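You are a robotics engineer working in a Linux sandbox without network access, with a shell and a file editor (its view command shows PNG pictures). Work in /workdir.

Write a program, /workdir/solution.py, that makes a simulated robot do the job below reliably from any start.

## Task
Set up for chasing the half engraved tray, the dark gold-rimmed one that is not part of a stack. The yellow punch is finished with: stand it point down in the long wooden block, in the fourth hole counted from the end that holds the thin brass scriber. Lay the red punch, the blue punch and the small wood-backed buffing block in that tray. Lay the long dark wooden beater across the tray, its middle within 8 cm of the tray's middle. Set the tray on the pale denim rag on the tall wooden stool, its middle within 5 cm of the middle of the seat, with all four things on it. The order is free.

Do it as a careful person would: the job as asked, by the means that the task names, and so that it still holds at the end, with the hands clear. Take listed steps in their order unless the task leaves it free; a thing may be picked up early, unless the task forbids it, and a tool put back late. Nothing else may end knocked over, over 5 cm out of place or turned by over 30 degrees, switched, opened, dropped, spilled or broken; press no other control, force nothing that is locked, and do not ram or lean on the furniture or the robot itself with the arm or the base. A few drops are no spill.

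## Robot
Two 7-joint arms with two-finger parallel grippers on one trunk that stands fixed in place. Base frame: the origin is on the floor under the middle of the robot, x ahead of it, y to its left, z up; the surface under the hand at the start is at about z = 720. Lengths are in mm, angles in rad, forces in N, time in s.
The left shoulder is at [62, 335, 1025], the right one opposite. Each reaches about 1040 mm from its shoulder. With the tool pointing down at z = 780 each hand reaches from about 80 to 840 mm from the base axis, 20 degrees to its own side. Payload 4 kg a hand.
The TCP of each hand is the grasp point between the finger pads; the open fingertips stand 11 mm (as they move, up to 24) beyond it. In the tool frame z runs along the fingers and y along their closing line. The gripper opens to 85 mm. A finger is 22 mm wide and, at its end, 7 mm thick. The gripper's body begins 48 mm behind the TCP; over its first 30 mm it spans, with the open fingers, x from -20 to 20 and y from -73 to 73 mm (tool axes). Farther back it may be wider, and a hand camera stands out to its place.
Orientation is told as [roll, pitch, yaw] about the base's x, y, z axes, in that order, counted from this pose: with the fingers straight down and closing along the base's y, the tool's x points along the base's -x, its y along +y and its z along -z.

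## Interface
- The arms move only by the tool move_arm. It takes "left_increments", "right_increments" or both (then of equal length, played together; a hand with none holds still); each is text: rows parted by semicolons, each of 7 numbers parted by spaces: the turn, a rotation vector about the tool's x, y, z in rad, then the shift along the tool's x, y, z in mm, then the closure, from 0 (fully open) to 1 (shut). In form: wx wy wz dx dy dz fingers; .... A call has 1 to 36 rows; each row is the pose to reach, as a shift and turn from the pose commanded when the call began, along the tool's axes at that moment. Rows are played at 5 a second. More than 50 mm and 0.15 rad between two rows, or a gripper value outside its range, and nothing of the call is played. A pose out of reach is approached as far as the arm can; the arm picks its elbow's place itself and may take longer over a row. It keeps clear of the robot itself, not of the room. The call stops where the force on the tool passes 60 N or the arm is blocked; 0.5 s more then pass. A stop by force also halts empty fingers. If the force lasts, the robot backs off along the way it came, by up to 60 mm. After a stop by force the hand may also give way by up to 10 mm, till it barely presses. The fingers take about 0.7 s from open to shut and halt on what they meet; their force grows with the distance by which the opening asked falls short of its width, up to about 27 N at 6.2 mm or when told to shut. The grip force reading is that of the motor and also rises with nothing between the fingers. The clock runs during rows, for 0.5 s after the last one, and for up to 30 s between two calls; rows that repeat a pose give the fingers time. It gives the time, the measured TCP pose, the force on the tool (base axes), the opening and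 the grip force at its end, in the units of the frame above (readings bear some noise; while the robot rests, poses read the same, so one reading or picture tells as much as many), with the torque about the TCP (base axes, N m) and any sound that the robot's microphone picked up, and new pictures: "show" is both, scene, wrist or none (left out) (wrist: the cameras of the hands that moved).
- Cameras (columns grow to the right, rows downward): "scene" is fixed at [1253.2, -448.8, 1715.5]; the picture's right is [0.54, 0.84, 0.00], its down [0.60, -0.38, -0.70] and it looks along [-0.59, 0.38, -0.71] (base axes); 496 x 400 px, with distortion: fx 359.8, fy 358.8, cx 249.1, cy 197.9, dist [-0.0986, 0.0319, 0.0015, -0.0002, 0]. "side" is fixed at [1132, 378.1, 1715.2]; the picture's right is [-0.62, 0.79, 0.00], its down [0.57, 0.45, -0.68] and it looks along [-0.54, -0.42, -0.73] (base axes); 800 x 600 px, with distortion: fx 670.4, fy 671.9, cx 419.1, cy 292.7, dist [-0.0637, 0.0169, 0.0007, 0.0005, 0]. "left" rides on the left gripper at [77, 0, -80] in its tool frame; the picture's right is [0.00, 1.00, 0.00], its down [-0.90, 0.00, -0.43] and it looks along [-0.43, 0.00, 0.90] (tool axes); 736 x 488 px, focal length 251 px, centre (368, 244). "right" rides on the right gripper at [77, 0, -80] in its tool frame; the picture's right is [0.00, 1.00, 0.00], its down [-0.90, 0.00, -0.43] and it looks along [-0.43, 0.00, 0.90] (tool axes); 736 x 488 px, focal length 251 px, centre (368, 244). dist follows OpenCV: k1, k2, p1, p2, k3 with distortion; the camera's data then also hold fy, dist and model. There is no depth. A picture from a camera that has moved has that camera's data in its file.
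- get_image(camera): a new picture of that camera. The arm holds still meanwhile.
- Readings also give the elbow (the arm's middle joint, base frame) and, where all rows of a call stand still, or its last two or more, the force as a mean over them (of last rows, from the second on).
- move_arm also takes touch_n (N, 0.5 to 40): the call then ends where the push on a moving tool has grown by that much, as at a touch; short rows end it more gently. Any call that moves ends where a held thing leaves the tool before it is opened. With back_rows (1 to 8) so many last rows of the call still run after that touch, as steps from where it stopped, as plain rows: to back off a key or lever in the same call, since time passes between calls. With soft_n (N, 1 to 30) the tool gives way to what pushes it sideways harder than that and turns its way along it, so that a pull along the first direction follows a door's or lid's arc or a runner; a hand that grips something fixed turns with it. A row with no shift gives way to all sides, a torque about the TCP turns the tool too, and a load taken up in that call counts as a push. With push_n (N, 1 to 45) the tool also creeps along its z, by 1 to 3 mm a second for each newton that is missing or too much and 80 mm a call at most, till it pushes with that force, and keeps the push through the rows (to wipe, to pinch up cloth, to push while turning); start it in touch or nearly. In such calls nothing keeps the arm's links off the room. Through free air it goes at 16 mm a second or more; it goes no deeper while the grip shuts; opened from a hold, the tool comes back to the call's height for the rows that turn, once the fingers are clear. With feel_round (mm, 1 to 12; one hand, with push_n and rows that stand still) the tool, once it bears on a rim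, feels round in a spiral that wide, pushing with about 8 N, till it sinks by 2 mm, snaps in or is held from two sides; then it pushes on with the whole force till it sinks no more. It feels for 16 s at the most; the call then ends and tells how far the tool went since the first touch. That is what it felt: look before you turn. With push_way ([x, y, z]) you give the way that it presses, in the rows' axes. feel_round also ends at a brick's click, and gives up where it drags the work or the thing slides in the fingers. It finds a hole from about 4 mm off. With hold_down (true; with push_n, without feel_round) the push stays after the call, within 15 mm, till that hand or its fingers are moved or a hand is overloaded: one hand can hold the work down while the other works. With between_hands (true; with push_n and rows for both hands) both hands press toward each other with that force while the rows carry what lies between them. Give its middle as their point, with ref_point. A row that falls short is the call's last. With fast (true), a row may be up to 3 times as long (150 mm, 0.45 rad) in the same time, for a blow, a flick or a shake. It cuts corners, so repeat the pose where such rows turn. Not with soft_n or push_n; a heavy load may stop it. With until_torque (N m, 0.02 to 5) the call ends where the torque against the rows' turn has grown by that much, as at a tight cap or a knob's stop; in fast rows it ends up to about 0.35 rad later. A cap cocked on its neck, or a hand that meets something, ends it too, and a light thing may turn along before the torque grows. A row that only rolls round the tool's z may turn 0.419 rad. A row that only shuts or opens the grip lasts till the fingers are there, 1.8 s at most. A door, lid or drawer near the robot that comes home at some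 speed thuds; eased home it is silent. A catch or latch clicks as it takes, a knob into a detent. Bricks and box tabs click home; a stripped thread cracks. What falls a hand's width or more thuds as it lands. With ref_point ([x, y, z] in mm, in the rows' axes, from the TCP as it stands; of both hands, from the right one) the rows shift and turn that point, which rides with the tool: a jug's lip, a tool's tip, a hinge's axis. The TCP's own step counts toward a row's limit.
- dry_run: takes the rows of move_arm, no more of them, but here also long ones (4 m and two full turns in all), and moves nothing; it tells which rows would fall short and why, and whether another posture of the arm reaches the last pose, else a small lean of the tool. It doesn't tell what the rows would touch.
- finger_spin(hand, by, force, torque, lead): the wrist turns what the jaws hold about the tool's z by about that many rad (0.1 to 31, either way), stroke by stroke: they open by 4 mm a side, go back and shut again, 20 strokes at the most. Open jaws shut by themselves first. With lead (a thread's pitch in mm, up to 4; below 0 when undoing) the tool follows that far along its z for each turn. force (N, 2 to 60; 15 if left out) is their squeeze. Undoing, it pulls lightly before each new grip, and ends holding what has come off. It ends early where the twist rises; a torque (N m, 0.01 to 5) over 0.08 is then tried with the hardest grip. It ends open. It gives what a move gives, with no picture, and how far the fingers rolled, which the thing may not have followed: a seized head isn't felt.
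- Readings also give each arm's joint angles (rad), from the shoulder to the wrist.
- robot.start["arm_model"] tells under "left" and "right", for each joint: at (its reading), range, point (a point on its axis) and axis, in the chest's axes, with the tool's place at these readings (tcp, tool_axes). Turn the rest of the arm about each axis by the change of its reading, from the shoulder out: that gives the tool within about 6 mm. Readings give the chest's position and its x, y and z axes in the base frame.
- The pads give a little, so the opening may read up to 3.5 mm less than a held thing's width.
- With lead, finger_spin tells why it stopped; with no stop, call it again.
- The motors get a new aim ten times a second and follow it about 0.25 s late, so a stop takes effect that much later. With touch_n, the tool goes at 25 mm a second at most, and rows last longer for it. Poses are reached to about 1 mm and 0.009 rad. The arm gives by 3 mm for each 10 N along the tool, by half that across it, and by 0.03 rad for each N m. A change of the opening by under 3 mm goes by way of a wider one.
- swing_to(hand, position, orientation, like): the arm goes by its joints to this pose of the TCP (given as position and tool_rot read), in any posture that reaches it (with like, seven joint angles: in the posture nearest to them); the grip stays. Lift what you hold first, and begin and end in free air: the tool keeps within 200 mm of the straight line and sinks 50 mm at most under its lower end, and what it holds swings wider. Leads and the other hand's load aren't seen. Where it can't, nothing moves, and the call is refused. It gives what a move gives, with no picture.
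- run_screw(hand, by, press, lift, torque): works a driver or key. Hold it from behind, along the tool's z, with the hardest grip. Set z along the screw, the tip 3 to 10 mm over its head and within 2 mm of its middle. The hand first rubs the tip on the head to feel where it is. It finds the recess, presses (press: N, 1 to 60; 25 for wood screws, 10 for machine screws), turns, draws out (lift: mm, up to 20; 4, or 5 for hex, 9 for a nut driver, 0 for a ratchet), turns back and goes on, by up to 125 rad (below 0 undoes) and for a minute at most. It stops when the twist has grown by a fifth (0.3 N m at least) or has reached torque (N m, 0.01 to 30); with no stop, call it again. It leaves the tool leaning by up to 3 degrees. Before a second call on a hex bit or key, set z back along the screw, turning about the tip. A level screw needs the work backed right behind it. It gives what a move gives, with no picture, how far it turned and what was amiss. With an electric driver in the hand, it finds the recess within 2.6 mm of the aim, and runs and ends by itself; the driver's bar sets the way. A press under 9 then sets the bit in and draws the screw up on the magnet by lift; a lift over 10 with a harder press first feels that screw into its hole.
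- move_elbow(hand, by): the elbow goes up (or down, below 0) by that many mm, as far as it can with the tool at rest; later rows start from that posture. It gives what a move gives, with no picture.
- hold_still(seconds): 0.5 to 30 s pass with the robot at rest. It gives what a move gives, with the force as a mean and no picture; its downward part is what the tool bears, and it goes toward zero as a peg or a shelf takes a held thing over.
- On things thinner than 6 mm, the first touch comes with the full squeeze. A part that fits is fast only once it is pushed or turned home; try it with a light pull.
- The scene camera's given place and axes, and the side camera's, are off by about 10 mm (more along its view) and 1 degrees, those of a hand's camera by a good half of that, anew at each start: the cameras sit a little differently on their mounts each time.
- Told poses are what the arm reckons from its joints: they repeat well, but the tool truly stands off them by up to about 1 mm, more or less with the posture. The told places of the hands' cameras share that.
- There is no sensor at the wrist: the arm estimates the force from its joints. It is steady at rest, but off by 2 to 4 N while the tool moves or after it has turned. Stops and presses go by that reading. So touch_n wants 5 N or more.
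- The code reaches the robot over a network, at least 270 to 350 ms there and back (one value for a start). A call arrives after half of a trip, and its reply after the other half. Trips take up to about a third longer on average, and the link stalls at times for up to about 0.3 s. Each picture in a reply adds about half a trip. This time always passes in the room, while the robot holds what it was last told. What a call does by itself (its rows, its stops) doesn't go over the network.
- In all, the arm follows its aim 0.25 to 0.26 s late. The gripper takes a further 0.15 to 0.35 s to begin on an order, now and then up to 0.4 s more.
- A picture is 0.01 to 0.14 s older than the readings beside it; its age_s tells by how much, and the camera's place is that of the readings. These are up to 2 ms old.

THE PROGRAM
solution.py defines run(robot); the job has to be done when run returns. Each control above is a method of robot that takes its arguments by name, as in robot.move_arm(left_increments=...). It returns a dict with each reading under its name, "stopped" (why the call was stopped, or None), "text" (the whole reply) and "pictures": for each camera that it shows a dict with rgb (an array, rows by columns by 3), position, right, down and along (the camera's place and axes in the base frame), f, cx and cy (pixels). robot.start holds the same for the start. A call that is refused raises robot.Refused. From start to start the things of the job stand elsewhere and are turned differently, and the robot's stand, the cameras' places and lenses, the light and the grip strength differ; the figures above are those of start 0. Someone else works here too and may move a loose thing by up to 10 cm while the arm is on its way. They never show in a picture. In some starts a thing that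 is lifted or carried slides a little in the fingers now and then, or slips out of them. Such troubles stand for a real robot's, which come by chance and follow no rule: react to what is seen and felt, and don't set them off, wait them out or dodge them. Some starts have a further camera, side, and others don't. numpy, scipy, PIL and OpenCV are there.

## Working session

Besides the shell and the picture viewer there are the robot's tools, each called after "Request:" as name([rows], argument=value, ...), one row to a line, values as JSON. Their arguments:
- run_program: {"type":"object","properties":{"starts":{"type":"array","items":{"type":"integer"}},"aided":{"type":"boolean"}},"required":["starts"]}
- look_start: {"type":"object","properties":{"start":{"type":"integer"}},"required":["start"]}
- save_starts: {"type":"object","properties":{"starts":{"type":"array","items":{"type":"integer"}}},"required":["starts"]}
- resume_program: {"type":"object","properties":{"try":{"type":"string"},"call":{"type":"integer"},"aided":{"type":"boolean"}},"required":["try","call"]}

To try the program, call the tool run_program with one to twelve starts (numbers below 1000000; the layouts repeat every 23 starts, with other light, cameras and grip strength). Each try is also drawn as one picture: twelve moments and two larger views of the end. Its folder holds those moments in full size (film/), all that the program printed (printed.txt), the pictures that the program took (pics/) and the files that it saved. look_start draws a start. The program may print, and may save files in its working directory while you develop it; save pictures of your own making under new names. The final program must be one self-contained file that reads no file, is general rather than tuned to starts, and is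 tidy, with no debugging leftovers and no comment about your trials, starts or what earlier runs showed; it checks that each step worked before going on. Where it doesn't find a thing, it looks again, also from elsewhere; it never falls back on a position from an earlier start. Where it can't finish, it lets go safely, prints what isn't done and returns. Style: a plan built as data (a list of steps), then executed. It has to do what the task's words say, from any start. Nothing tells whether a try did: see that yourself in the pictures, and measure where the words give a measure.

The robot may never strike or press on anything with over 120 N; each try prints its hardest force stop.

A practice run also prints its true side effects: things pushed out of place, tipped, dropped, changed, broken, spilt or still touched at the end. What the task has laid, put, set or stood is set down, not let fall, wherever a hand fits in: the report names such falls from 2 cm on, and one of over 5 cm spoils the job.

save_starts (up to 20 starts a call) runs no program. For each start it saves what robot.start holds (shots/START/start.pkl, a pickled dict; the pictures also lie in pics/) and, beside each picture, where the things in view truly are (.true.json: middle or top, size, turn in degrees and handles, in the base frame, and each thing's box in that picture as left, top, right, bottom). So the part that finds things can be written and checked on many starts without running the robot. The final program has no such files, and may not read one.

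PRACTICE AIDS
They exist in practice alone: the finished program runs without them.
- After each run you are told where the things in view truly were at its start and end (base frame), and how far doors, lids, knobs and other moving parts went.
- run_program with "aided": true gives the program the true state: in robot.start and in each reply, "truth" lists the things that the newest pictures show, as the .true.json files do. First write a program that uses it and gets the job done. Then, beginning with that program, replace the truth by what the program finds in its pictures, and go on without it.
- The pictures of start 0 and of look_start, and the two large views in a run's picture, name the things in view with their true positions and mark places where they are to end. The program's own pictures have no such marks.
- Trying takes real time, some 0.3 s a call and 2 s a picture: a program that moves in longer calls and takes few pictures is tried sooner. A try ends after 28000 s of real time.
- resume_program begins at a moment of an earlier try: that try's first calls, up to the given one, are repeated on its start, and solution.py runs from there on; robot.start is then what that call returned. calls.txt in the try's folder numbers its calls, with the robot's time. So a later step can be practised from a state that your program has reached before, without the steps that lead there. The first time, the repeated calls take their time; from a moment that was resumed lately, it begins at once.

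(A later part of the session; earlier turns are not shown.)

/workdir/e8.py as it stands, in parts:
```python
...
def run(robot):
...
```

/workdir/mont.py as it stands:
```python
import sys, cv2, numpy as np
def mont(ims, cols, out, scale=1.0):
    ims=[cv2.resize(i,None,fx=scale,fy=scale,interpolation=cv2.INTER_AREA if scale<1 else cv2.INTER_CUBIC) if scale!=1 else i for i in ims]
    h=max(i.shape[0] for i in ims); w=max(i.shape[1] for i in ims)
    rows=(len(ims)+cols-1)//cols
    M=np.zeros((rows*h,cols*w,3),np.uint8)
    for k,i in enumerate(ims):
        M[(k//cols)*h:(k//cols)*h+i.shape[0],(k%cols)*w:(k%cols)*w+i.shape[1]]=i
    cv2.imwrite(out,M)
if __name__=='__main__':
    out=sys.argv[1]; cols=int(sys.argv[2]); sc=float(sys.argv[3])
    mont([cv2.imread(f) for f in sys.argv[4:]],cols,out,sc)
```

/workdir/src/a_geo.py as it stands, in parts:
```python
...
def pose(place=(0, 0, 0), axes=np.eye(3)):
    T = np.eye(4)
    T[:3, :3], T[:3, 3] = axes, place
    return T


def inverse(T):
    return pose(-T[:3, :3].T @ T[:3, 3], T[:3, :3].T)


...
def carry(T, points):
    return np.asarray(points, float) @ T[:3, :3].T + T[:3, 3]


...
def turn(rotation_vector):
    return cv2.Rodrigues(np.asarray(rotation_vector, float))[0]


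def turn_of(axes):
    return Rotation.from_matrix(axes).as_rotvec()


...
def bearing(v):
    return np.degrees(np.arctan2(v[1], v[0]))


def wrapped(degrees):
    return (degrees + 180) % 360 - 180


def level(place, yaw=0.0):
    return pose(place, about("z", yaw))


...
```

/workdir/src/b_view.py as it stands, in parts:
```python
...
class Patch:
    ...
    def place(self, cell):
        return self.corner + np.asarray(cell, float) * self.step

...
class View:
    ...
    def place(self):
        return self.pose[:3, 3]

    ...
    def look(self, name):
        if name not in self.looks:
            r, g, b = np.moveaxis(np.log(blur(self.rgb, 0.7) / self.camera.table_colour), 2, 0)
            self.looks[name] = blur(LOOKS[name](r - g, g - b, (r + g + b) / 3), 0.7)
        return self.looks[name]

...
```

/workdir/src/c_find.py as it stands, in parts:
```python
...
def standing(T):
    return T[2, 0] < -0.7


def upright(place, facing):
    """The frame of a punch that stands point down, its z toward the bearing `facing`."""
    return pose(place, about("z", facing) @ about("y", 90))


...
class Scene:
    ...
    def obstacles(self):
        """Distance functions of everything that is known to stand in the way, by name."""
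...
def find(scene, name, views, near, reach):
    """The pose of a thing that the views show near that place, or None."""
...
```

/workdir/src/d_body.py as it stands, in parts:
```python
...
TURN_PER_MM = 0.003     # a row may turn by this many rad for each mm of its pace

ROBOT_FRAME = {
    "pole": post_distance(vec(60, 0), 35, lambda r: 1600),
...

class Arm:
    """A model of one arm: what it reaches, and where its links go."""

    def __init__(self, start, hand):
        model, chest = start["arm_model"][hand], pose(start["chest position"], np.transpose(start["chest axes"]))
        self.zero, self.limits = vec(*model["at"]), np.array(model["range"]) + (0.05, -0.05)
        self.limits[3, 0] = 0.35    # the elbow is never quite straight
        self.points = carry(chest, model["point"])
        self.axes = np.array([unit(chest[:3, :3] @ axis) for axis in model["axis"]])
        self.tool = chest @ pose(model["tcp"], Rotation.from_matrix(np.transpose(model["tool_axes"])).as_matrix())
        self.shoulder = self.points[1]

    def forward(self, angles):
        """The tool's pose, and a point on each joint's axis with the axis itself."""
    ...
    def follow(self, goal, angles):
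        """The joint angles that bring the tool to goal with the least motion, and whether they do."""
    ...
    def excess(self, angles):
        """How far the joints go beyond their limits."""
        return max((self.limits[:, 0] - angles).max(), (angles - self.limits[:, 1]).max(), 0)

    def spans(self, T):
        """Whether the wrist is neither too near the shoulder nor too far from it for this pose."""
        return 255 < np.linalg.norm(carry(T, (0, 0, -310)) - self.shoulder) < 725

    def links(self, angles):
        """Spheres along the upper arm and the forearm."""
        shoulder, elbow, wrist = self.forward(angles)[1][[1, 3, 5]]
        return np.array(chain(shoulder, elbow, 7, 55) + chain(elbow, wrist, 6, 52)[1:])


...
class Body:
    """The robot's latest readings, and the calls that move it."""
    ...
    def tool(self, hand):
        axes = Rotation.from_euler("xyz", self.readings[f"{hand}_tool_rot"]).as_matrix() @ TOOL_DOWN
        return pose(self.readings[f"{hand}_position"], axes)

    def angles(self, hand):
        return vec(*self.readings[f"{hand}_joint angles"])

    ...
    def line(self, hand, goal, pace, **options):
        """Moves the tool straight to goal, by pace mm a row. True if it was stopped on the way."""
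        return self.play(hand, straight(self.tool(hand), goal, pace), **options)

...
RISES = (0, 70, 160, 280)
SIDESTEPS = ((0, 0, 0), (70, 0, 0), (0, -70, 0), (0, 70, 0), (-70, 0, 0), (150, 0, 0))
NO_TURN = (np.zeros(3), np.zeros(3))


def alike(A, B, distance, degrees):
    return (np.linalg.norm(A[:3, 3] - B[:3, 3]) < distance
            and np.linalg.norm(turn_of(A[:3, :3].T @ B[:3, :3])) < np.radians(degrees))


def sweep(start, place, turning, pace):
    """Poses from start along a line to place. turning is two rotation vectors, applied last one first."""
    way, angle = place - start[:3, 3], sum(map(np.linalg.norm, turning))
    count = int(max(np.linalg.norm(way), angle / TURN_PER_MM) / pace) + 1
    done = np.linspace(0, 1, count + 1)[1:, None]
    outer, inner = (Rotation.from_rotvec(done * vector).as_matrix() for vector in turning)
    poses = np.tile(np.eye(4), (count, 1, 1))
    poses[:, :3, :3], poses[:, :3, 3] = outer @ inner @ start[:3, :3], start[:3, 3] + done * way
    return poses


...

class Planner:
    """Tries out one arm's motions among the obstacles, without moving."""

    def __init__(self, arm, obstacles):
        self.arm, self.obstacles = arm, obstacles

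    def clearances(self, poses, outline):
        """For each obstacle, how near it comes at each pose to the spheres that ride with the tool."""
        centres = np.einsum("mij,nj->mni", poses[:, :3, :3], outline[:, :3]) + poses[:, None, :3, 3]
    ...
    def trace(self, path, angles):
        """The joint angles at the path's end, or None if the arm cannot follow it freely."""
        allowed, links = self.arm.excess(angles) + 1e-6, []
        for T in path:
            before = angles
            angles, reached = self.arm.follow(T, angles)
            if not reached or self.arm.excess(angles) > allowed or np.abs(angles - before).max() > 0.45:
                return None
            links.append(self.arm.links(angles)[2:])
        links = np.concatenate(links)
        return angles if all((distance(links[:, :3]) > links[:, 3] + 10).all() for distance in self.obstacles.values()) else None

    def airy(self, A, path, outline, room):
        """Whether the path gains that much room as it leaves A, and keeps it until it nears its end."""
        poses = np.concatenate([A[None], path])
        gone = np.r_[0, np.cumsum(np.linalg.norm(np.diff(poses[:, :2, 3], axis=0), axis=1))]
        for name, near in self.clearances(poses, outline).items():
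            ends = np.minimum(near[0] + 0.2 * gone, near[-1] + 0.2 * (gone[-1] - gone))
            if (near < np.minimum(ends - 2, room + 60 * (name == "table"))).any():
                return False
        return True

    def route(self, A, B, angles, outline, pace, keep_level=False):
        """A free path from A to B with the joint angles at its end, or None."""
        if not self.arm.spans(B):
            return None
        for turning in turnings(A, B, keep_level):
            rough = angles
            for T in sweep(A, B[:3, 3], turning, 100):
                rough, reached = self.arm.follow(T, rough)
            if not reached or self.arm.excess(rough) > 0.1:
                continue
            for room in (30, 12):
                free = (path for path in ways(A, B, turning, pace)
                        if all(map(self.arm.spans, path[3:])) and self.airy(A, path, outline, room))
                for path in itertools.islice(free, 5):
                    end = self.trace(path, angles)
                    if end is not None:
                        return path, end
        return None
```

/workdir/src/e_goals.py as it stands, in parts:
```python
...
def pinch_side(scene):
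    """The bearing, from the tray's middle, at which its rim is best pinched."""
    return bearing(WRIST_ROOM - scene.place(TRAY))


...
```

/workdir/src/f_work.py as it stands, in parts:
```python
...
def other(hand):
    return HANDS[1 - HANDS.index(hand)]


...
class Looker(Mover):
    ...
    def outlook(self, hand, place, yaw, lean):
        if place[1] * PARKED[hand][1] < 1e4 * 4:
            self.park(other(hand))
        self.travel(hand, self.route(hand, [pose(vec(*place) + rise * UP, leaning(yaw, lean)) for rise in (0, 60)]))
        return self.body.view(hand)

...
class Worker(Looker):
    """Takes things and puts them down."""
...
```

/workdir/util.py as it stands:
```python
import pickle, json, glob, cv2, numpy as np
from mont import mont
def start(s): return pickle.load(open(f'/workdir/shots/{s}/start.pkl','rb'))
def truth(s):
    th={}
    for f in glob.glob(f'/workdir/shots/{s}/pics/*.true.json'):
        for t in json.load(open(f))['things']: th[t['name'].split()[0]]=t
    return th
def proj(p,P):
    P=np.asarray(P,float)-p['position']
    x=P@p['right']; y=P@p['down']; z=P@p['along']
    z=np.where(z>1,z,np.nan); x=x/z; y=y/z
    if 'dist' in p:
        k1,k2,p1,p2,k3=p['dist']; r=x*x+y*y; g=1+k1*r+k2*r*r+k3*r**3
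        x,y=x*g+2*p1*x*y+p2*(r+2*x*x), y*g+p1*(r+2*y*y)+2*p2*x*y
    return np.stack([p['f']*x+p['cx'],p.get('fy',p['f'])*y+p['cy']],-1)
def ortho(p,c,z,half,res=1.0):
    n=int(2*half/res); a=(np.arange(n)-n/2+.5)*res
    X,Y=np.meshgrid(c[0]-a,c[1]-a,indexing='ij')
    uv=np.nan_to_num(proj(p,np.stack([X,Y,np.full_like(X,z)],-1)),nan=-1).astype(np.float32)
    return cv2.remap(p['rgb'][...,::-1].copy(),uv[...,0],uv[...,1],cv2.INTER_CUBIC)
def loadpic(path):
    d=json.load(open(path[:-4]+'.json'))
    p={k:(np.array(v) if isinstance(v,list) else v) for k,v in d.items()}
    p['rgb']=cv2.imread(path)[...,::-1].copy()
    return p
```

```bash
cd /workdir; cat > fake.py <<'EOF'
import glob, sys, time, pickle
exec(''.join(open(f).read() for f in sorted(glob.glob('/workdir/src/[a-f]_*.py'))))
from util import truth, start
np.set_printoptions(precision=2,suppress=True,linewidth=170)
class Fake:
    class Refused(Exception): pass
    def __init__(s,n):
        s.start=start(n); s.arms={h:Arm(s.start,h) for h in HANDS}; s.q={h:vec(*s.start[h+'_joint angles']) for h in HANDS}
        s.gap={h:85. for h in HANDS}; s.clock=0; s.calls=0; s.width=0; s.start=dict(s.start,**s.read()); s.qs=[]
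    def read(s):
        r=dict(stopped=None,clock=s.clock,text='')
        for h in HANDS:
            T=s.arms[h].forward(s.q[h])[0]
            r.update({h+'_position':T[:3,3],h+'_tool_rot':Rotation.from_matrix(T[:3,:3]@TOOL_DOWN.T).as_euler('xyz'),h+'_joint angles':s.q[h],h+'_finger_gap':s.gap[h]})
        return r
    def move_arm(s,touch_n=None,**kw):
        s.calls+=1
        for h in HANDS:
            if h+'_increments' in kw:
                rows=np.array([r.split() for r in kw[h+'_increments'].split(';')],float); T0=s.arms[h].forward(s.q[h])[0]; prev=np.eye(4)
                for r in rows:
                    D=pose(r[3:6],turn(r[:3])); assert alike(prev,D,50,8.59),(prev,D); prev=D
                    q,ok=s.arms[h].follow(T0@D,s.q[h])
                    if not ok or s.arms[h].excess(q)>0.05: print('   LIMIT',h,q); 
                    s.q[h]=q
                s.gap[h]=max(85*(1-r[6]),s.width if r[6]==1 else 0); s.clock+=0.2*len(rows)+0.85
        return s.read()
def setup(w,n,jig=None):
    sc=w.scene; T=truth(n); C=vec(*T['half']['centre'])
    sc.poses={TRAY:level(C),BLOCK:level(C+(0,300,0),90),YELLOW:level(T['yellow']['centre'],0),RED:level(C+(-188,220,-14.5),0),BLUE:upright(C+(0,360,35),0),
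      BUFFER:level(T['felt']['centre'],T['felt']['yaw']),BEATER:level(T['wooden']['centre'],T['wooden']['yaw']),SEAT:level(C+(402,222,335),28)}
    sc.seat_half=(190,115); sc.stacks=[vec(C[0]+133,C[1]+625,1010)]; sc.block_read=True; sc.bare=C
    sc.tools=[pose((-100,0,21-34),turn(np.radians([0,10,0])))@upright((0,0,79),0),upright((-60,0,39),0)]
    if jig: jig(sc)
class W(Worker):
    def survey(s):
        for o in OUTLOOKS: s.outlook(*o)
        setup(s,N,JIG); s.look(s.scene.place(SEAT),380); s.look(s.scene.place(BLOCK),290,-50)
    def refresh(s,view,sought=()): s.scene.doubtful.clear()
    def spot(s,name,*a): s.scene.doubtful.discard(name); return True
    def lower(s,hand,goal,beyond): s.body.line(hand,goal,5); return 0
    def close_on(s,hand,T,grip):
        s.body.robot.width=grip.width; r=Worker.close_on(s,hand,T,grip); z=s.body.tool(hand)[:3,2]
        LOG.append('%s %s az%.0f/l%.0f'%(grip.name[:4],hand[0],bearing(s.body.tool(hand)[:3,0] if z[2]<-0.99 else z),np.degrees(np.arccos(min(1,-z[2])))))
        if VERB: print('  take',LOG[-1],T[:3,3],s.body.angles(hand),'t=%.0f cpu=%.1f'%(s.body.robot.clock,time.time()-T0))
        return r
    def unload(s,hand,T):
        z=s.body.tool(hand)[:3,2]; nm=s.body.loads[hand].name
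        LOG.append('>%.0f'%bearing(s.body.tool(hand)[:3,0] if z[2]<-0.99 else z))
        if VERB: print('  put ',T[:3,3],LOG[-1],carry(inverse(level(s.scene.place(TRAY),pinch_side(s.scene))),T[:3,3]) if TRAY in s.scene.poses else '',s.body.angles(hand),'t=%.0f cpu=%.1f'%(s.body.robot.clock,time.time()-T0))
        Worker.unload(s,hand,T)
Body.view=lambda *a:None
RealWorker=Worker
def go(n,jig=None,verb=False):
    global N,JIG,VERB,LOG,T0,Worker
    N,JIG,VERB,LOG,T0=n,jig,verb,[],time.time(); r=Fake(n)
    g=dict(globals(),Worker=W); import types; types.FunctionType(run.__code__,g)(r)
    print(n,'t=%.0f calls=%d cpu=%.0f'%(r.clock,r.calls,time.time()-T0),*LOG)
if __name__=='__main__':
    a=list(map(int,sys.argv[1:]))
    for n in a: go(n,verb=len(a)==1)
EOF
timeout 500 python fake.py 0
```

```text
  take blue l az-45/l72 [530. 260. 776.] [-1.26  1.59 -0.94  2.25  0.85 -0.34  1.05] t=29 cpu=0.4
  put  [552.05 -42.53 737.5 ] >-68 [ 45.  -42.   -3.5] [ 0.3   0.94 -0.41  1.56 -2.83 -0.45  0.41] t=51 cpu=0.5
  take yell l az0/l18 [ 502. -100.  737.] [ 0.95  0.9   0.07  1.5  -2.78 -0.58 -1.2 ] t=80 cpu=1.7
  put  [530. 220. 776.] >-45 [ 296.62 -120.06   35.  ] [-0.64  1.24 -0.24  2.32  1.12 -1.18  0.5 ] t=106 cpu=2.3
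Setback: the left hand finds no free way.
Setback: the left hand finds no free way.
Setback: the left hand finds no free way.
Setback: the left hand finds no free way.
Setback: the left hand finds no free way.
Setback: the left hand finds no free way.
Setback: the left hand finds no free way.
Setback: the left hand finds no free way.
  take buff l az-95/l50 [299. 220. 737.] [-0.78  1.05 -0.39  2.33  2.27 -0.49 -0.08] t=122 cpu=8.0
  put  [462.4  -98.23 748.  ] >-68 [27. 62.  7.] [ 0.36  0.98 -0.29  2.1   0.52 -0.67  0.22] t=135 cpu=8.1
  take tray l az-68/l53 [ 530. -100.  741.] [ 0.4   1.02  0.29  2.24  0.99 -1.18  1.5 ] t=153 cpu=8.3
  put  [ 932.  122. 1097.] >-29  [ 0.3   0.58  0.49  1.31  2.   -0.73 -0.38] t=172 cpu=8.4
Setback: the left hand finds no free way.
Setback: the left hand finds no free way.
Setback: the left hand finds no free way.
Setback: the left hand finds no free way.
Setback: the left hand finds no free way.
Setback: the left hand finds no free way.
Setback: the left hand finds no free way.
Setback: the left hand finds no free way.
Setback: the left hand finds no free way.
Not done: the red punch was not seen to lie in the tray.
Not done: the beater was not seen to lie across the tray.
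0 t=182 calls=63 cpu=13 blue l az-45/l72 >-68 yell l az0/l18 >-45 buff l az-95/l50 >-68 tray l az-68/l53 >-29
```

```bash
cd /workdir; python - <<'EOF'
p='/workdir/src/d_body.py'; s=open(p).read()
a=s.index('def sweep('); b=s.index('class Planner:')
s=s[:a]+'''def sweep(start, place, pace, tilt=(0, 0, 0), yaw=0.0):
    """Poses from start along a line to place, turning by the vector tilt and by yaw rad about the vertical."""
    way, angle = place - start[:3, 3], np.linalg.norm(tilt) + abs(yaw)
    count = int(max(np.linalg.norm(way), angle / TURN_PER_MM) / pace) + 1
    done = np.linspace(0, 1, count + 1)[1:, None]
    poses = np.tile(np.eye(4), (count, 1, 1))
    poses[:, :3, :3] = (Rotation.from_rotvec(done * yaw * UP) * Rotation.from_rotvec(done * tilt)).as_matrix() @ start[:3, :3]
    poses[:, :3, 3] = start[:3, 3] + done * way
    return poses


def straight(A, B, pace):
    return sweep(A, B[:3, 3], pace, tilt=turn_of(B[:3, :3] @ A[:3, :3].T))


def swivels(A, B, pace):
    """The two straight paths from A to B that turn about the vertical, and tilt no more than they must."""
    whole = B[:3, :3] @ A[:3, :3].T
    yaw = np.arctan2(whole[1, 0] - whole[0, 1], whole[0, 0] + whole[1, 1])
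    return [sweep(A, B[:3, 3], pace, turn_of(turn(-yaw * UP) @ whole), way) for way in (yaw, yaw - np.copysign(2 * np.pi, yaw))]


def detours(A, path, pace):
    """The path from A itself, then ever higher and wider variants of it."""
    yield path
    for aside, rise in itertools.product(SIDESTEPS, RISES):
        top, across = max(A[2, 3], path[-1, 2, 3]) + rise, path.copy()
        across[:, :2, 3], across[:, 2, 3] = path[:, :2, 3] + aside, top
        yield np.concatenate([sweep(A, vec(*A[:2, 3] + aside, top), pace), across, sweep(across[-1], path[-1, :3, 3], pace)])


'''+s[b:]
s=s.replace('''SIDESTEPS = ((0, 0, 0), (70, 0, 0), (0, -70, 0), (0, 70, 0), (-70, 0, 0), (150, 0, 0))
NO_TURN = (np.zeros(3), np.zeros(3))
''','''SIDESTEPS = ((0, 0), (70, 0), (0, -70), (0, 70), (-70, 0), (150, 0))
''')
a=s.index('    def route(self')
s=s[:a]+'''    def route(self, A, B, angles, outline, pace, keep_level=False):
        """The free path from A to B that leaves the arm least strained, with its last joint angles; or None."""
        postures = self.arm.postures(B, angles)
        if not postures:
            return None
        plain = swivels(A, B, pace)
        if not keep_level:
            plain = [plain[0], *(self.arm.arc(A, B, angles, posture, pace) for posture in postures)]
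        for room in (30, 12):
            found = []
            for base in plain:
                free = (path for path in detours(A, base, pace) if self.arm.spans(path[3:]).all() and self.airy(A, path, outline, room))
                traced = ((path, self.trace(path, angles)) for path in itertools.islice(free, 4))
                found += itertools.islice(((path, end) for path, end in traced if end is not None), 1)
            if found:
                return min(found, key=lambda route: strain(route[1]) + 0.01 * len(route[0]))
        return None


'''
s=s.replace('''        """Whether the wrist is neither too near the shoulder nor too far from it for this pose."""
        return 255 < np.linalg.norm(carry(T, (0, 0, -310)) - self.shoulder) < 725
''','''        """Whether the wrist is neither too near the shoulder nor too far from it, at a pose or at each of many."""
        reach = np.linalg.norm(T[..., :3, 3] - WRIST_BEHIND * T[..., :3, 2] - self.shoulder, axis=-1)
        return (255 < reach) & (reach < 725)

    def postures(self, T, angles):
        """Joint angles within the limits that give the pose T, with the wrist bent one way or the other."""
        if not self.spans(T):
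            return []
        for goal in straight(self.forward(angles)[0], T, 130):
            angles, reached = self.follow(goal, angles)
        flipped = angles * (1, 1, 1, 1, 1, -1, 1) + (0, 0, 0, 0, np.pi, 0, np.pi)
        both = [self.follow(T, np.radians(wrapped(np.degrees(guess)))) for guess in (angles, flipped)]
        return [angles for angles, reached in both if reached and self.excess(angles) < 0.1]

    def arc(self, A, B, first, last, pace):
        """The tool's path from A to B while the joints turn evenly from their first angles to their last."""
        corners = [A, *(self.forward(angles)[0] for angles in np.linspace(first, last, 14)[1:-1]), B]
        fine = np.concatenate([straight(a, b, pace / 6) for a, b in zip(corners, corners[1:])])
        return fine[(len(fine) - 1) % 6::6]
''')
s=s.replace('''np.array(model["range"]) + (0.05, -0.05)''','''np.array(model["range"]) + np.outer(JOINT_MARGINS, (1, -1))''')
s=s.replace('''ROBOT_FRAME = {''','''WRIST_BEHIND = 310.0    # from the TCP back to the wrist joint
JOINT_MARGINS = (0.12, 0.08, 0.12, 0.05, 0.12, 0.08, 0.12)
AT_EASE = vec(0, 0.7, 0, 1.7, 0, 0.5, 0)

ROBOT_FRAME = {''')
s=s.replace('''class Arm:''','''def strain(angles):
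    """How far a posture is from one that leaves the arm free to go on in any direction."""
    return float((((angles - AT_EASE) * (0.4, 0.4, 0.9, 0, 0.7, 0.2, 0.25)) ** 2).sum())


class Arm:''')
open(p,'w').write(s)
EOF
timeout 500 python fake.py 0 2>&1 | uniq -c
```

```text
      1   take blue l az-45/l72 [530. 260. 776.] [-1.35  1.75 -1.1   2.25  0.07 -0.22  1.88] t=30 cpu=1.3
      1   put  [552.05 -42.53 737.5 ] >-68 [ 45.  -42.   -3.5] [ 0.03  1.16 -0.99  1.55 -2.01 -0.74 -0.17] t=57 cpu=1.8
      1   take yell l az-0/l18 [ 502. -100.  737.] [ 0.56  1.02 -0.65  1.48  1.13  0.9   1.44] t=83 cpu=2.8
      1   put  [530. 220. 776.] >-45 [ 296.62 -120.06   35.  ] [-1.24  1.76 -1.05  2.31  0.25 -0.38  1.71] t=102 cpu=3.3
      1   take red  l az-0/l0 [342.  120.  726.5] [ 0.43  0.69 -0.28  2.17  0.54  0.35 -1.16] t=121 cpu=3.7
      1   put  [499.37 -56.3  737.5 ] >112 [52.  12.  -3.5] [ 0.76  0.96  0.07  1.31 -0.08  0.88 -2.62] t=135 cpu=3.8
      1   take buff l az85/l0 [299. 220. 737.] [ 0.44  0.61  0.02  2.46 -0.17  0.08 -1.74] t=158 cpu=4.5
      1   put  [ 456.53 -115.71  748.  ] >112 [13. 74.  7.] [ 0.95  0.98  0.21  1.26 -0.22  0.92 -2.65] t=171 cpu=5.0
      1   take tray l az-68/l53 [ 530. -100.  741.] [ 0.3   1.    0.15  2.24  0.98 -1.08  1.57] t=195 cpu=5.5
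      1   put  [ 932.  122. 1097.] >-29  [ 0.19  0.56  0.29  1.31  2.14 -0.65 -0.45] t=217 cpu=5.7
      1   take beat r az177/l0 [ 564. -487.  735.] [-0.73  1.05 -0.78  1.54  0.86  0.93  2.75] t=244 cpu=6.3
      1   put  [ 530. -100.  735.] >-45 [ 307.27  341.29 -362.  ] [ 0.52  0.87  0.1   1.58 -0.13  0.7  -1.14] t=266 cpu=6.6
      1   take beat l az-45/l58 [ 530. -100.  735.] [ 0.79  1.08  0.11  2.08  0.11 -1.04 -0.11] t=286 cpu=7.1
      1   put  [ 932.  122. 1133.] >-19 [ 0. -0. 36.] [ 0.04  0.87 -0.45  0.73  0.35  0.58 -0.01] t=302 cpu=7.2
      1 Done.
      1 0 t=312 calls=108 cpu=7 blue l az-45/l72 >-68 yell l az-0/l18 >-45 red  l az-0/l0 >112 buff l az85/l0 >112 tray l az-68/l53 >-29 beat r az177/l0 >-45 beat l az-45/l58 >-19
```

```bash
cd /workdir; python -c "
import cv2
a=cv2.imread('runs/009_start0/pics/000_scene.png'); a=cv2.resize(a,None,fx=2,fy=2,interpolation=cv2.INTER_CUBIC)
b=cv2.imread('runs/009_start0/pics/000_left.png'); b=cv2.resize(b,(1206,800))
cv2.imwrite('v/a.png',cv2.hconcat([a,b]))"
```

```text
(no output)
```

View /workdir/v/a.png

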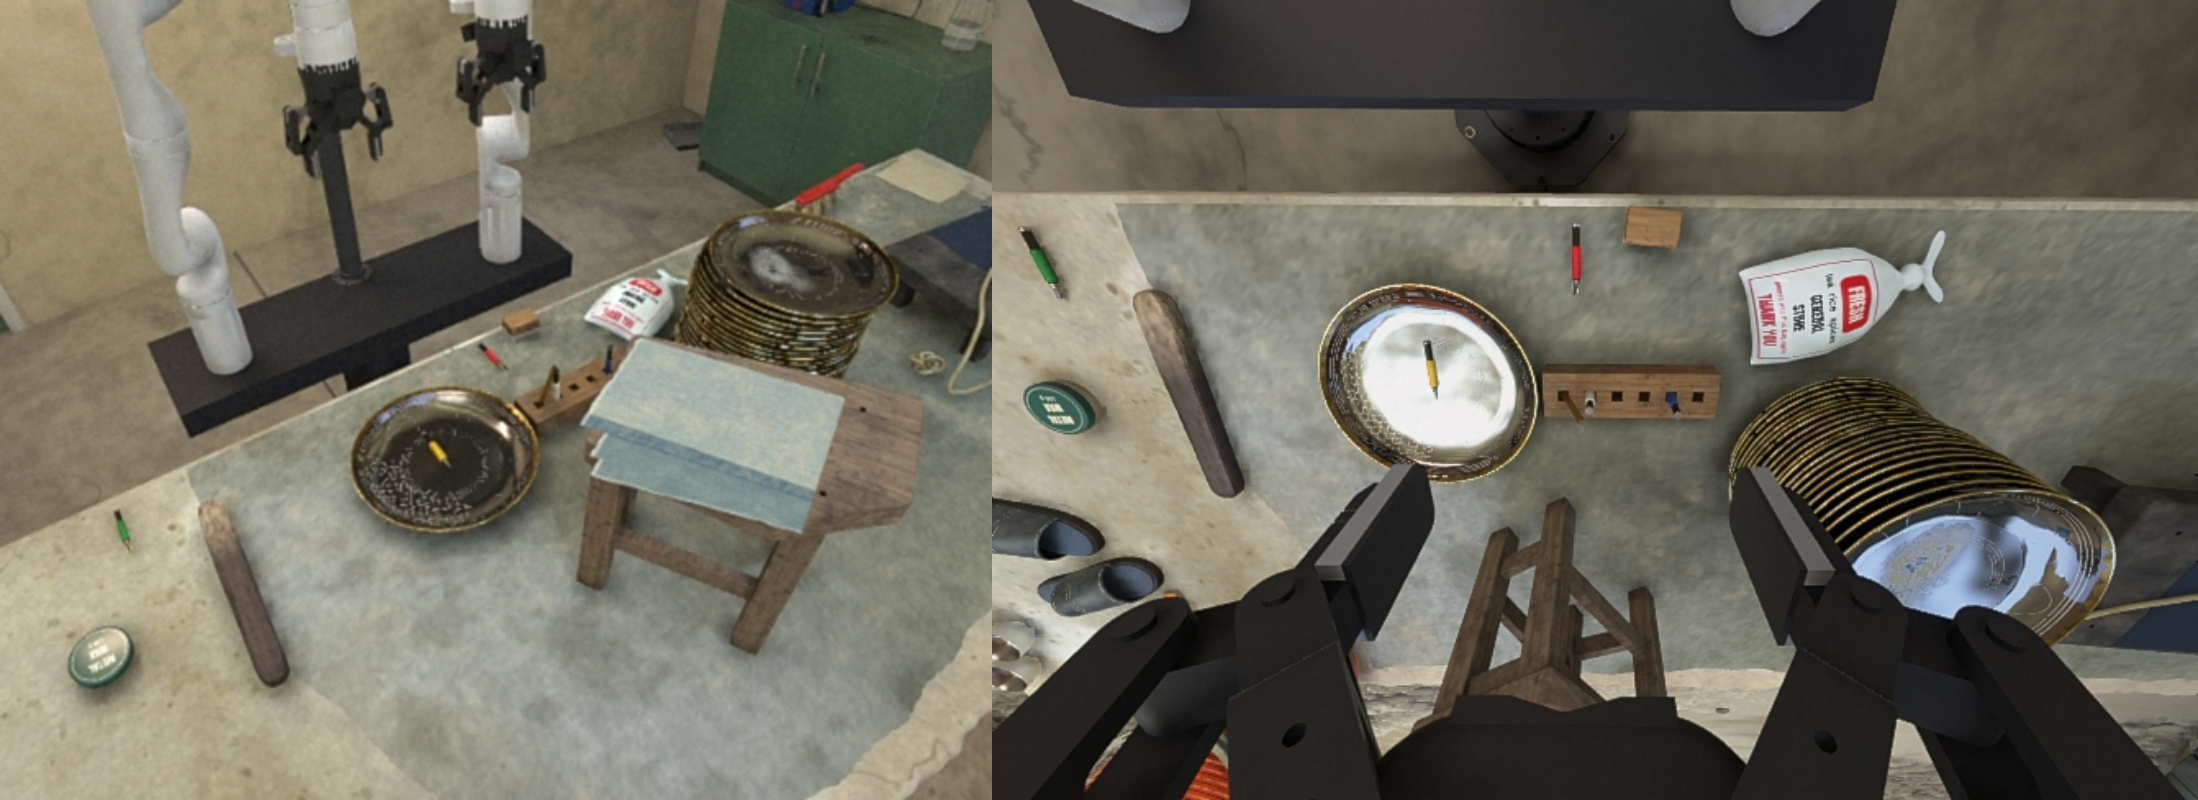

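```bash
cd /workdir; python - <<'EOF'
p='/workdir/src/d_body.py'; s=open(p).read()
s=s.replace('''        return angles if all((distance(links[:, :3]) > links[:, 3] + 10).all() for distance in self.obstacles.values()) else None
''','''        free = all((distance(links[:, :3]) > links[:, 3] + 10 + CLUTTER * (name == "table")).all()
                   for name, distance in self.obstacles.items())
        return angles if free else None
''').replace("room + 60 * (name == \"table\")","room + CLUTTER * (name == \"table\")").replace("RISES = ","CLUTTER = 65.0      # the height of odds and ends on the table that the scene does not list\nRISES = ")
open(p,'w').write(s)
EOF
(timeout 550 python fake.py 1 2 3 4 5 6 7 8 9 10 11 > /tmp/f1.txt 2>&1 & timeout 550 python fake.py 12 13 14 15 16 17 18 19 20 21 22 > /tmp/f2.txt 2>&1; wait); cat /tmp/f1.txt /tmp/f2.txt | grep -v Done | uniq -c | cut -c5-
```

```text
  1 1 t=300 calls=106 cpu=10 blue l az-45/l72 >118 yell l az0/l18 >-45 red  l az-0/l0 >118 buff l az-124/l0 >118 tray l az-62/l53 >-20 beat r az-12/l0 >-45 beat l az-45/l58 >-10
 32 Setback: the right hand finds no free way.
  1 Not done: the red punch was not seen to lie in the tray.
  1 Not done: the buffing block was not seen to lie in the tray.
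  1 Not done: the tray was not seen to stand on the middle of the seat.
  1 2 t=154 calls=52 cpu=136 blue l az30/l64 >-74 yell r az-0/l18 >-15 beat r az6/l0 >-74
  1 3 t=304 calls=108 cpu=7 blue l az-45/l72 >115 yell l az0/l18 >-45 red  l az-0/l0 >115 buff l az-140/l0 >115 tray l az-65/l53 >-25 beat r az-165/l0 >-45 beat l az-45/l58 >-15
  8 Setback: no hand can bring the red punch to its place.
  1 Not done: the red punch was not seen to lie in the tray.
  1 4 t=263 calls=97 cpu=9 blue l az-45/l72 >115 yell l az-0/l18 >-45 buff l az-4/l0 >115 tray l az-65/l53 >-24 beat r az15/l0 >-45 beat l az-45/l58 >-15
  1 5 t=307 calls=107 cpu=13 blue l az30/l72 >-74 yell l az-0/l18 >-60 red  l az-0/l0 >106 buff l az167/l15 >-74 tray l az-68/l53 >-31 beat r az-0/l0 >-45 beat l az-45/l52 >-21
  1 6 t=324 calls=118 cpu=35 blue l az-45/l72 >108 yell l az0/l26 >-45 red  l az-0/l0 >108 buff l az177/l15 >18 tray r az-60/l53 >-70 tray l az-74/l53 >-26 beat r az68/l0 >-45 beat l az-45/l45 >-1
  8 Setback: no hand can bring the tray to its place.
  1 Not done: the tray was not seen to stand on the middle of the seat.
  1 7 t=223 calls=89 cpu=212 blue l az-45/l72 >108 yell l az0/l18 >-60 red  l az-0/l0 >108 buff l az130/l0 >108 beat r az-155/l0 >-57
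  1 8 t=302 calls=107 cpu=11 blue l az30/l72 >-74 yell l az0/l18 >-60 red  l az-0/l0 >106 buff l az101/l15 >-74 tray l az-68/l53 >-31 beat r az-42/l0 >-45 beat l az-45/l52 >-21
  1    LIMIT right [ 0.66  0.29 -0.01  0.83 -0.    2.02  2.44]
  1 Setback: no hand can bring the tray to its place.
  1 9 t=312 calls=108 cpu=46 blue r az15/l64 >111 yell l az-0/l18 >-45 red  l az180/l15 >-69 buff l az-170/l15 >111 tray l az-69/l53 >-21 beat r az145/l0 >-45 beat l az-45/l45 >-11
  1 10 t=299 calls=107 cpu=7 blue l az-45/l72 >118 yell l az0/l18 >-45 red  l az-0/l0 >118 buff l az155/l0 >118 tray l az-62/l53 >-20 beat r az7/l0 >-45 beat l az-45/l58 >-10
  1 11 t=337 calls=122 cpu=26 blue l az-45/l72 >108 yell l az-0/l18 >-60 red  l az-0/l0 >108 buff l az-55/l0 >108 tray r az-60/l53 >-70 tray l az-74/l53 >-26 beat r az15/l0 >-45 beat l az-45/l52 >-16
  1 12 t=302 calls=107 cpu=13 blue l az-45/l72 >-68 yell l az-0/l18 >-45 red  l az-0/l0 >112 buff l az-146/l0 >112 tray l az-68/l53 >-29 beat r az-42/l0 >-45 beat l az-45/l58 >-19
  1 13 t=300 calls=108 cpu=18 blue r az15/l64 >111 yell l az0/l18 >-45 red  l az180/l15 >-69 buff l az124/l0 >111 tray l az-69/l53 >-21 beat r az-154/l0 >-45 beat l az-45/l45 >-11
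  1 14 t=303 calls=107 cpu=10 blue l az-45/l72 >-68 yell l az-0/l18 >-45 red  l az-0/l0 >112 buff l az-125/l0 >112 tray l az-68/l53 >-29 beat r az-2/l0 >-45 beat l az-45/l58 >-19
  8 Setback: no hand can bring the tray to its place.
  1 Not done: the tray was not seen to stand on the middle of the seat.
  1 15 t=215 calls=86 cpu=231 blue l az-45/l72 >108 yell l az0/l26 >-45 red  l az-0/l0 >108 buff l az-121/l15 >-72 beat r az-67/l0 >-57
  1 16 t=297 calls=107 cpu=8 blue l az-45/l72 >115 yell l az0/l18 >-45 red  l az-0/l0 >115 buff l az132/l0 >115 tray l az-65/l53 >-25 beat r az-173/l0 >-45 beat l az-45/l58 >-15
  1 17 t=310 calls=109 cpu=19 blue r az15/l72 >118 yell l az0/l18 >-45 red  l az-0/l0 >118 buff l az-43/l0 >118 tray l az-62/l53 >-20 beat r az29/l0 >-45 beat l az-45/l58 >-10
  1 18 t=300 calls=107 cpu=9 blue l az-45/l72 >118 yell l az-0/l18 >-45 red  l az-0/l0 >118 buff l az59/l0 >118 tray l az-62/l53 >-20 beat r az161/l0 >-45 beat l az-45/l58 >-10
  1 19 t=311 calls=108 cpu=10 blue l az-45/l72 >-68 yell l az-0/l18 >-45 red  l az-0/l0 >112 buff l az-140/l0 >112 tray l az-68/l53 >-29 beat r az-11/l0 >-45 beat l az-45/l58 >-19
  8 Setback: no hand can bring the tray to its place.
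  1 Not done: the tray was not seen to stand on the middle of the seat.
  1 20 t=241 calls=91 cpu=208 blue r az15/l64 >111 yell l az0/l18 >-45 red  l az180/l15 >-69 buff l az-164/l0 >111 beat r az-158/l0 >-54
  1 21 t=310 calls=108 cpu=7 blue l az-45/l72 >-68 yell l az0/l18 >-45 red  l az-0/l0 >112 buff l az8/l0 >112 tray l az-68/l53 >-29 beat r az164/l0 >-45 beat l az-45/l58 >-19
  1 22 t=293 calls=105 cpu=6 blue l az-45/l72 >115 yell l az0/l18 >-45 red  l az180/l15 >-65 buff l az59/l0 >115 tray l az-65/l53 >-24 beat r az-154/l0 >-45 beat l az-45/l58 >-15
```

```bash
cd /workdir; cat > log.py <<'EOF'


# ---- development logging (not part of the final program)
import time as _time, pickle as _pickle
np.set_printoptions(precision=1, suppress=True, linewidth=200)
_LOG = open('log.txt', 'w', buffering=1)
_KEY = {YELLOW: 'yellow', RED: 'red', BLUE: 'blue', BUFFER: 'felt', BEATER: 'wooden', TRAY: 'half'}
_S = dict(truth={}, calls=0, views=[])
def _log(*a): print(*a, file=_LOG)
def _truth(r):
    T = r.get('truth')
    if T:
        T = T['things'] if isinstance(T, dict) else T
        _S['truth'] = {t['name'].split()[0]: t for t in T}
class _Spy:
    def __init__(s, robot): s.r = robot; s.start = robot.start; s.Refused = robot.Refused; _truth(robot.start)
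    def get_image(s, **kw):
        r = s.r.get_image(**kw); _S['calls'] += 1; _truth(r)
        _log('  #%d pic %s' % (_S['calls'], kw['camera']), *['%s%s/%s/%s' % (k[:3], np.array(t['centre']), t.get('yaw'), t.get('tilt')) for k, t in _S['truth'].items() if 'centre' in t and k in _KEY.values()]); return r
    def __getattr__(s, name):
        def call(**kw):
            r = getattr(s.r, name)(**kw); _S['calls'] += 1
            h = kw.get('hand') or ('left' if 'left_increments' in kw else 'right')
            extra = [l for l in r['text'].split('\n') if l and not l.startswith(('clock', 'left_', 'right_', 'chest'))]
            _log('  #%d %s t=%.0f %s n=%d%s p=%s F=%s gap=%.1f gf=%.0f q=%s %s' % (_S['calls'], name[:4], r['clock'], h[0], kw.get(h + '_increments', '').count(';') + 1, ' touch' if 'touch_n' in kw else '', np.array(r[h + '_position']), np.array(r[h + '_wrist_force']), r[h + '_finger_gap'], r[h + '_finger_force'], ' '.join('%.2f' % v for v in r[h + '_joint angles']), ' | '.join(e[:90] for e in extra)))
            return r
        return call
def _wrap(cls, name, before=None, after=None):
    f = getattr(cls, name)
    def g(s, *a, **k):
        if before: before(s, *a, **k)
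        try: r = f(s, *a, **k)
        except Setback as e:
            if name in ('perform', 'survey', 'empty_hands'): _log('SETBACK', e)
            raise
        if after: after(s, r, *a, **k)
        return r
    setattr(cls, name, g)
def _spot(s, r, name, views, near, reach):
    T = s.scene.poses.get(name); t = _S['truth'].get(_KEY.get(name))
    e = ''
    if r and t and len(views) == 1: e = 'err=%s yaw %.0f' % (T[:3, 3] - t['centre'], (bearing(T[:3, 0]) - t['yaw'] + 90) % 180 - 90 if name in (RED, BUFFER, BEATER) else 0)
    _log('    spot %s %s %.2f %s %s %s' % (name[:6], 'ok' if r else 'MISSING', find.score, T[:3, 3] if r else '', ('standing' if standing(T) else '%.0f' % bearing(T[:3, 0])) if r else '', e))
_wrap(Looker, 'spot', after=_spot)
_wrap(Looker, 'survey', after=lambda s, r: _log('SURVEY table %.1f seat %s %s stacks %s tools %d mounts %s' % (s.scene.table, s.scene.poses.get(SEAT, np.eye(4))[:3, 3], np.array(s.scene.seat_half or 0), s.scene.stacks, len(s.scene.tools), [c.mount * (1, 1, 1, 1e3, 1e3, 1e3) for c in s.body.cameras.values()])))
_wrap(Worker, 'perform', before=lambda s, n, g: _log('STEP', n, 'cpu=%.0f' % _time.process_time()))
_wrap(Worker, 'empty_hands')
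_wrap(Worker, 'close_on', after=lambda s, r, h, T, g: _log('  CLOSE', g.name, r, 'tool-grasp', s.body.tool(h)[:3, 3] - (T @ g.tool)[:3, 3], 'z', s.body.tool(h)[:3, 2] * 100))
_wrap(Worker, 'lower', after=lambda s, r, *a: _log('  LOWER %.1f' % r))
_wrap(Worker, 'carry_to', after=lambda s, r, *a: _log('  AIM', r[:3, 3], '%.0f' % bearing(r[:3, 0])))
_wrap(Worker, 'insert', after=lambda s, r, h, aim: _log('  INSERT', r, s.body.tool(h)[:3, 3] - (aim @ s.body.loads[h].grip.tool)[:3, 3]))
def _travel(s, hand, path):
    if path is not None:
        q = s.body.angles(hand)
        for T in path: q, _ = s.body.arms[hand].follow(T, q)
        _S['q'] = q
_wrap(Mover, 'travel', before=_travel, after=lambda s, r, h, p: _log('  TRAVEL rows %d qdiff %.2f' % (len(p), np.abs(_S['q'] - s.body.angles(h)).max())))
_run = run
def run(robot):
    _run(_Spy(robot)); _log('END cpu=%.0f' % _time.process_time())
EOF
cat > mk.sh <<'EOF'
#!/bin/sh
cd /workdir; cat src/[a-f]_*.py log.py > solution.py
EOF
chmod +x mk.sh; ./mk.sh
```

```text
(no output)
```

Request:
run_program(starts=[0,3], aided=true)

```text
start 0: the program ran to its end; ended at 765 s after 280 calls; force stops 0; side effects: none; picture: runs/011_start0/film.png
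truly, at the start (base frame, mm): yellow dot punch middle [502.0, -100.0, 737.0], turned -90.0 degrees; third hole from the left in the punch block top [530.0, 220.0, 728.0], turned -90.0 degrees; red scale punch middle [342.0, 120.0, 726.0], turned 0.0 degrees; half engraved tray middle [530.0, -100.0, 741.0], turned -90.0 degrees; blue ring punch middle [530.0, 260.0, 776.0], turned -90.0 degrees; felt buffing block middle [299.0, 220.0, 737.0], turned 85.0 degrees; wooden beater middle [564.0, -487.0, 735.0], turned 177.0 degrees; seat of the work stool top [945.0, 132.0, 1076.0], turned -90.0 degrees
truly, at the end (base frame, mm): yellow dot punch middle [525.0, 219.0, 774.0], turned 46.0 degrees; third hole from the left in the punch block top [530.0, 220.0, 728.0], turned -90.0 degrees; red scale punch middle [992.0, 223.0, 1093.0], turned 29.0 degrees; half engraved tray middle [1039.0, 203.0, 1095.0], turned -43.0 degrees; blue ring punch middle [1014.0, 260.0, 1092.0], turned 70.0 degrees; felt buffing block middle [995.0, 156.0, 1103.0], turned 159.0 degrees; wooden beater middle [535.0, -102.0, 735.0], turned -45.0 degrees; seat of the work stool top [945.0, 132.0, 1076.0], turned -90.0 degrees; plain tray middle [677.0, 550.0, 974.0], turned -162.0 degrees; knotted plastic bag middle [384.0, 495.0, 740.0]; plain tray middle [675.0, 544.0, 963.0], turned -72.0 degrees; plain tray middle [672.0, 537.0, 952.0], turned 36.0 degrees; plain tray middle [670.0, 535.0, 941.0], turned -90.0 degrees; plain tray middle [667.0, 533.0, 930.0], turned 36.0 degrees; plain tray middle [667.0, 530.0, 918.0], turned 72.0 degrees; plain tray middle [666.0, 531.0, 907.0], turned 144.0 degrees
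Setback: the fingers did not get the yellow punch.
Setback: the red punch is no longer in the fingers.
Setback: the buffing block is no longer in the fingers.
Setback: the yellow punch is not where it was seen before.
Not done: the beater was not seen to lie across the tray.

start 3: the program ran to its end; ended at 632 s after 223 calls; force stops 0; side effects: beater was dropped, not set down; wooden beater was let fall 8 cm into its place; picture: runs/011_start3/film.png
truly, at the start (base frame, mm): yellow dot punch middle [502.0, -50.0, 737.0], turned -90.0 degrees; third hole from the left in the punch block top [530.0, 270.0, 728.0], turned -90.0 degrees; red scale punch middle [342.0, 170.0, 726.0], turned 0.0 degrees; half engraved tray middle [530.0, -50.0, 741.0], turned -90.0 degrees; blue ring punch middle [530.0, 310.0, 776.0], turned -90.0 degrees; felt buffing block middle [362.0, 267.0, 737.0], turned -140.0 degrees; wooden beater middle [545.0, -393.0, 735.0], turned -165.0 degrees; seat of the work stool top [945.0, 182.0, 1076.0], turned -90.0 degrees
truly, at the end (base frame, mm): yellow dot punch middle [525.0, 275.0, 772.0], turned 44.0 degrees; third hole from the left in the punch block top [530.0, 270.0, 728.0], turned -90.0 degrees; red scale punch middle [981.0, 257.0, 1092.0], turned -172.0 degrees; half engraved tray middle [1034.0, 256.0, 1095.0], turned -40.0 degrees; blue ring punch middle [1006.0, 307.0, 1092.0], turned -106.0 degrees; felt buffing block middle [1009.0, 187.0, 1103.0], turned -17.0 degrees; wooden beater middle [580.0, 2.0, 743.0], turned -43.0 degrees; seat of the work stool top [945.0, 182.0, 1076.0], turned -90.0 degrees; knotted plastic bag middle [384.0, 545.0, 740.0]; plain tray middle [677.0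, 600.0, 974.0], turned -162.0 degrees; plain tray middle [675.0, 594.0, 963.0], turned -72.0 degrees; plain tray middle [672.0, 587.0, 952.0], turned 36.0 degrees; plain tray middle [670.0, 585.0, 941.0], turned -90.0 degrees; plain tray middle [667.0, 583.0, 930.0], turned 36.0 degrees; plain tray middle [667.0, 580.0, 918.0], turned 72.0 degrees; plain tray middle [666.0, 581.0, 907.0], turned 144.0 degrees
Setback: the red punch is not where it was seen before.
Setback: the yellow punch is not where it was seen before.
Setback: the beater is no longer in the fingers.
Setback: the beater is no longer in the fingers.
Setback: the fingers did not get the beater.
Setback: the fingers did not get the beater.
Setback: the fingers did not get the beater.
Setback: the fingers did not get the beater.
Not done: the beater was not seen to lie across the tray.
```

```bash
cd /workdir; ls runs | tail -2; timeout 280 python fake.py 7 2>&1 | head -12; timeout 100 python fake.py 4 2>&1 | uniq -c | head -8
```

```text
011_start0
011_start3
  take blue l az-45/l72 [480. 310. 776.] [-1.58  1.72 -1.05  2.28 -0.49 -0.04  2.52] t=28 cpu=1.5
  put  [506.07   5.76 737.5 ] >108 [ 45.  -42.   -3.5] [ 0.7   1.11 -0.06  1.01  0.22  1.3   0.43] t=44 cpu=2.2
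  take yell l az0/l18 [452. -50. 737.] [ 0.73  0.83 -0.31  1.76  0.96  0.6   1.4 ] t=64 cpu=6.3
  put  [480. 270. 776.] >-60 [304.39 -98.72  35.  ] [-1.29  1.45 -0.81  2.12 -0.89  0.41  2.86] t=84 cpu=9.0
  take red  l az-0/l0 [292.  170.  726.5] [ 0.52  0.62 -0.1   2.4   0.45  0.14 -1.05] t=103 cpu=9.5
  put  [452.54  -4.24 737.5 ] >108 [52.  12.  -3.5] [ 0.79  0.84  0.15  1.61 -0.17  0.71 -2.45] t=116 cpu=9.8
  take buff l az130/l0 [318. 327. 737.] [ 0.06  0.6   0.07  2.48 -0.6   0.07 -1.67] t=141 cpu=10.5
  put  [405.6  -60.46 748.  ] >108 [13. 74.  7.] [ 1.02  0.85  0.3   1.59 -0.33  0.75 -2.46] t=154 cpu=10.8
Setback: no hand can bring the tray to its place.
Setback: no hand can bring the tray to its place.
Setback: no hand can bring the tray to its place.
Setback: no hand can bring the tray to its place.
      1   take blue l az-45/l72 [530. 310. 776.] [-1.45  1.7  -1.1   2.17 -0.15 -0.03  2.11] t=30 cpu=1.2
      1   put  [549.38   8.43 737.5 ] >115 [ 45.  -42.   -3.5] [ 0.62  1.22 -0.13  0.76  0.26  1.46  0.38] t=46 cpu=1.7
      1   take yell l az-0/l18 [502. -50. 737.] [ 0.58  0.9  -0.45  1.64  1.02  0.69  1.48] t=66 cpu=2.7
      1   put  [530. 270. 776.] >-45 [ 290.78 -133.6    35.  ] [-1.41  1.81 -1.14  2.24 -0.41 -0.19  2.41] t=86 cpu=3.3
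      8 Setback: no hand can bring the red punch to its place.
      1   take buff l az-4/l0 [336. 229. 737.] [ 0.28  0.62 -0.09  2.36  0.31  0.17 -0.59] t=112 cpu=5.9
      1   put  [462.39 -51.35 748.  ] >115 [27. 62.  7.] [ 0.87  0.9   0.2   1.45 -0.21  0.81 -2.6 ] t=128 cpu=6.1
      1   take tray l az-65/l53 [530. -50. 741.] [ 0.19  1.01  0.18  2.3   1.02 -1.14  1.65] t=152 cpu=6.6
```

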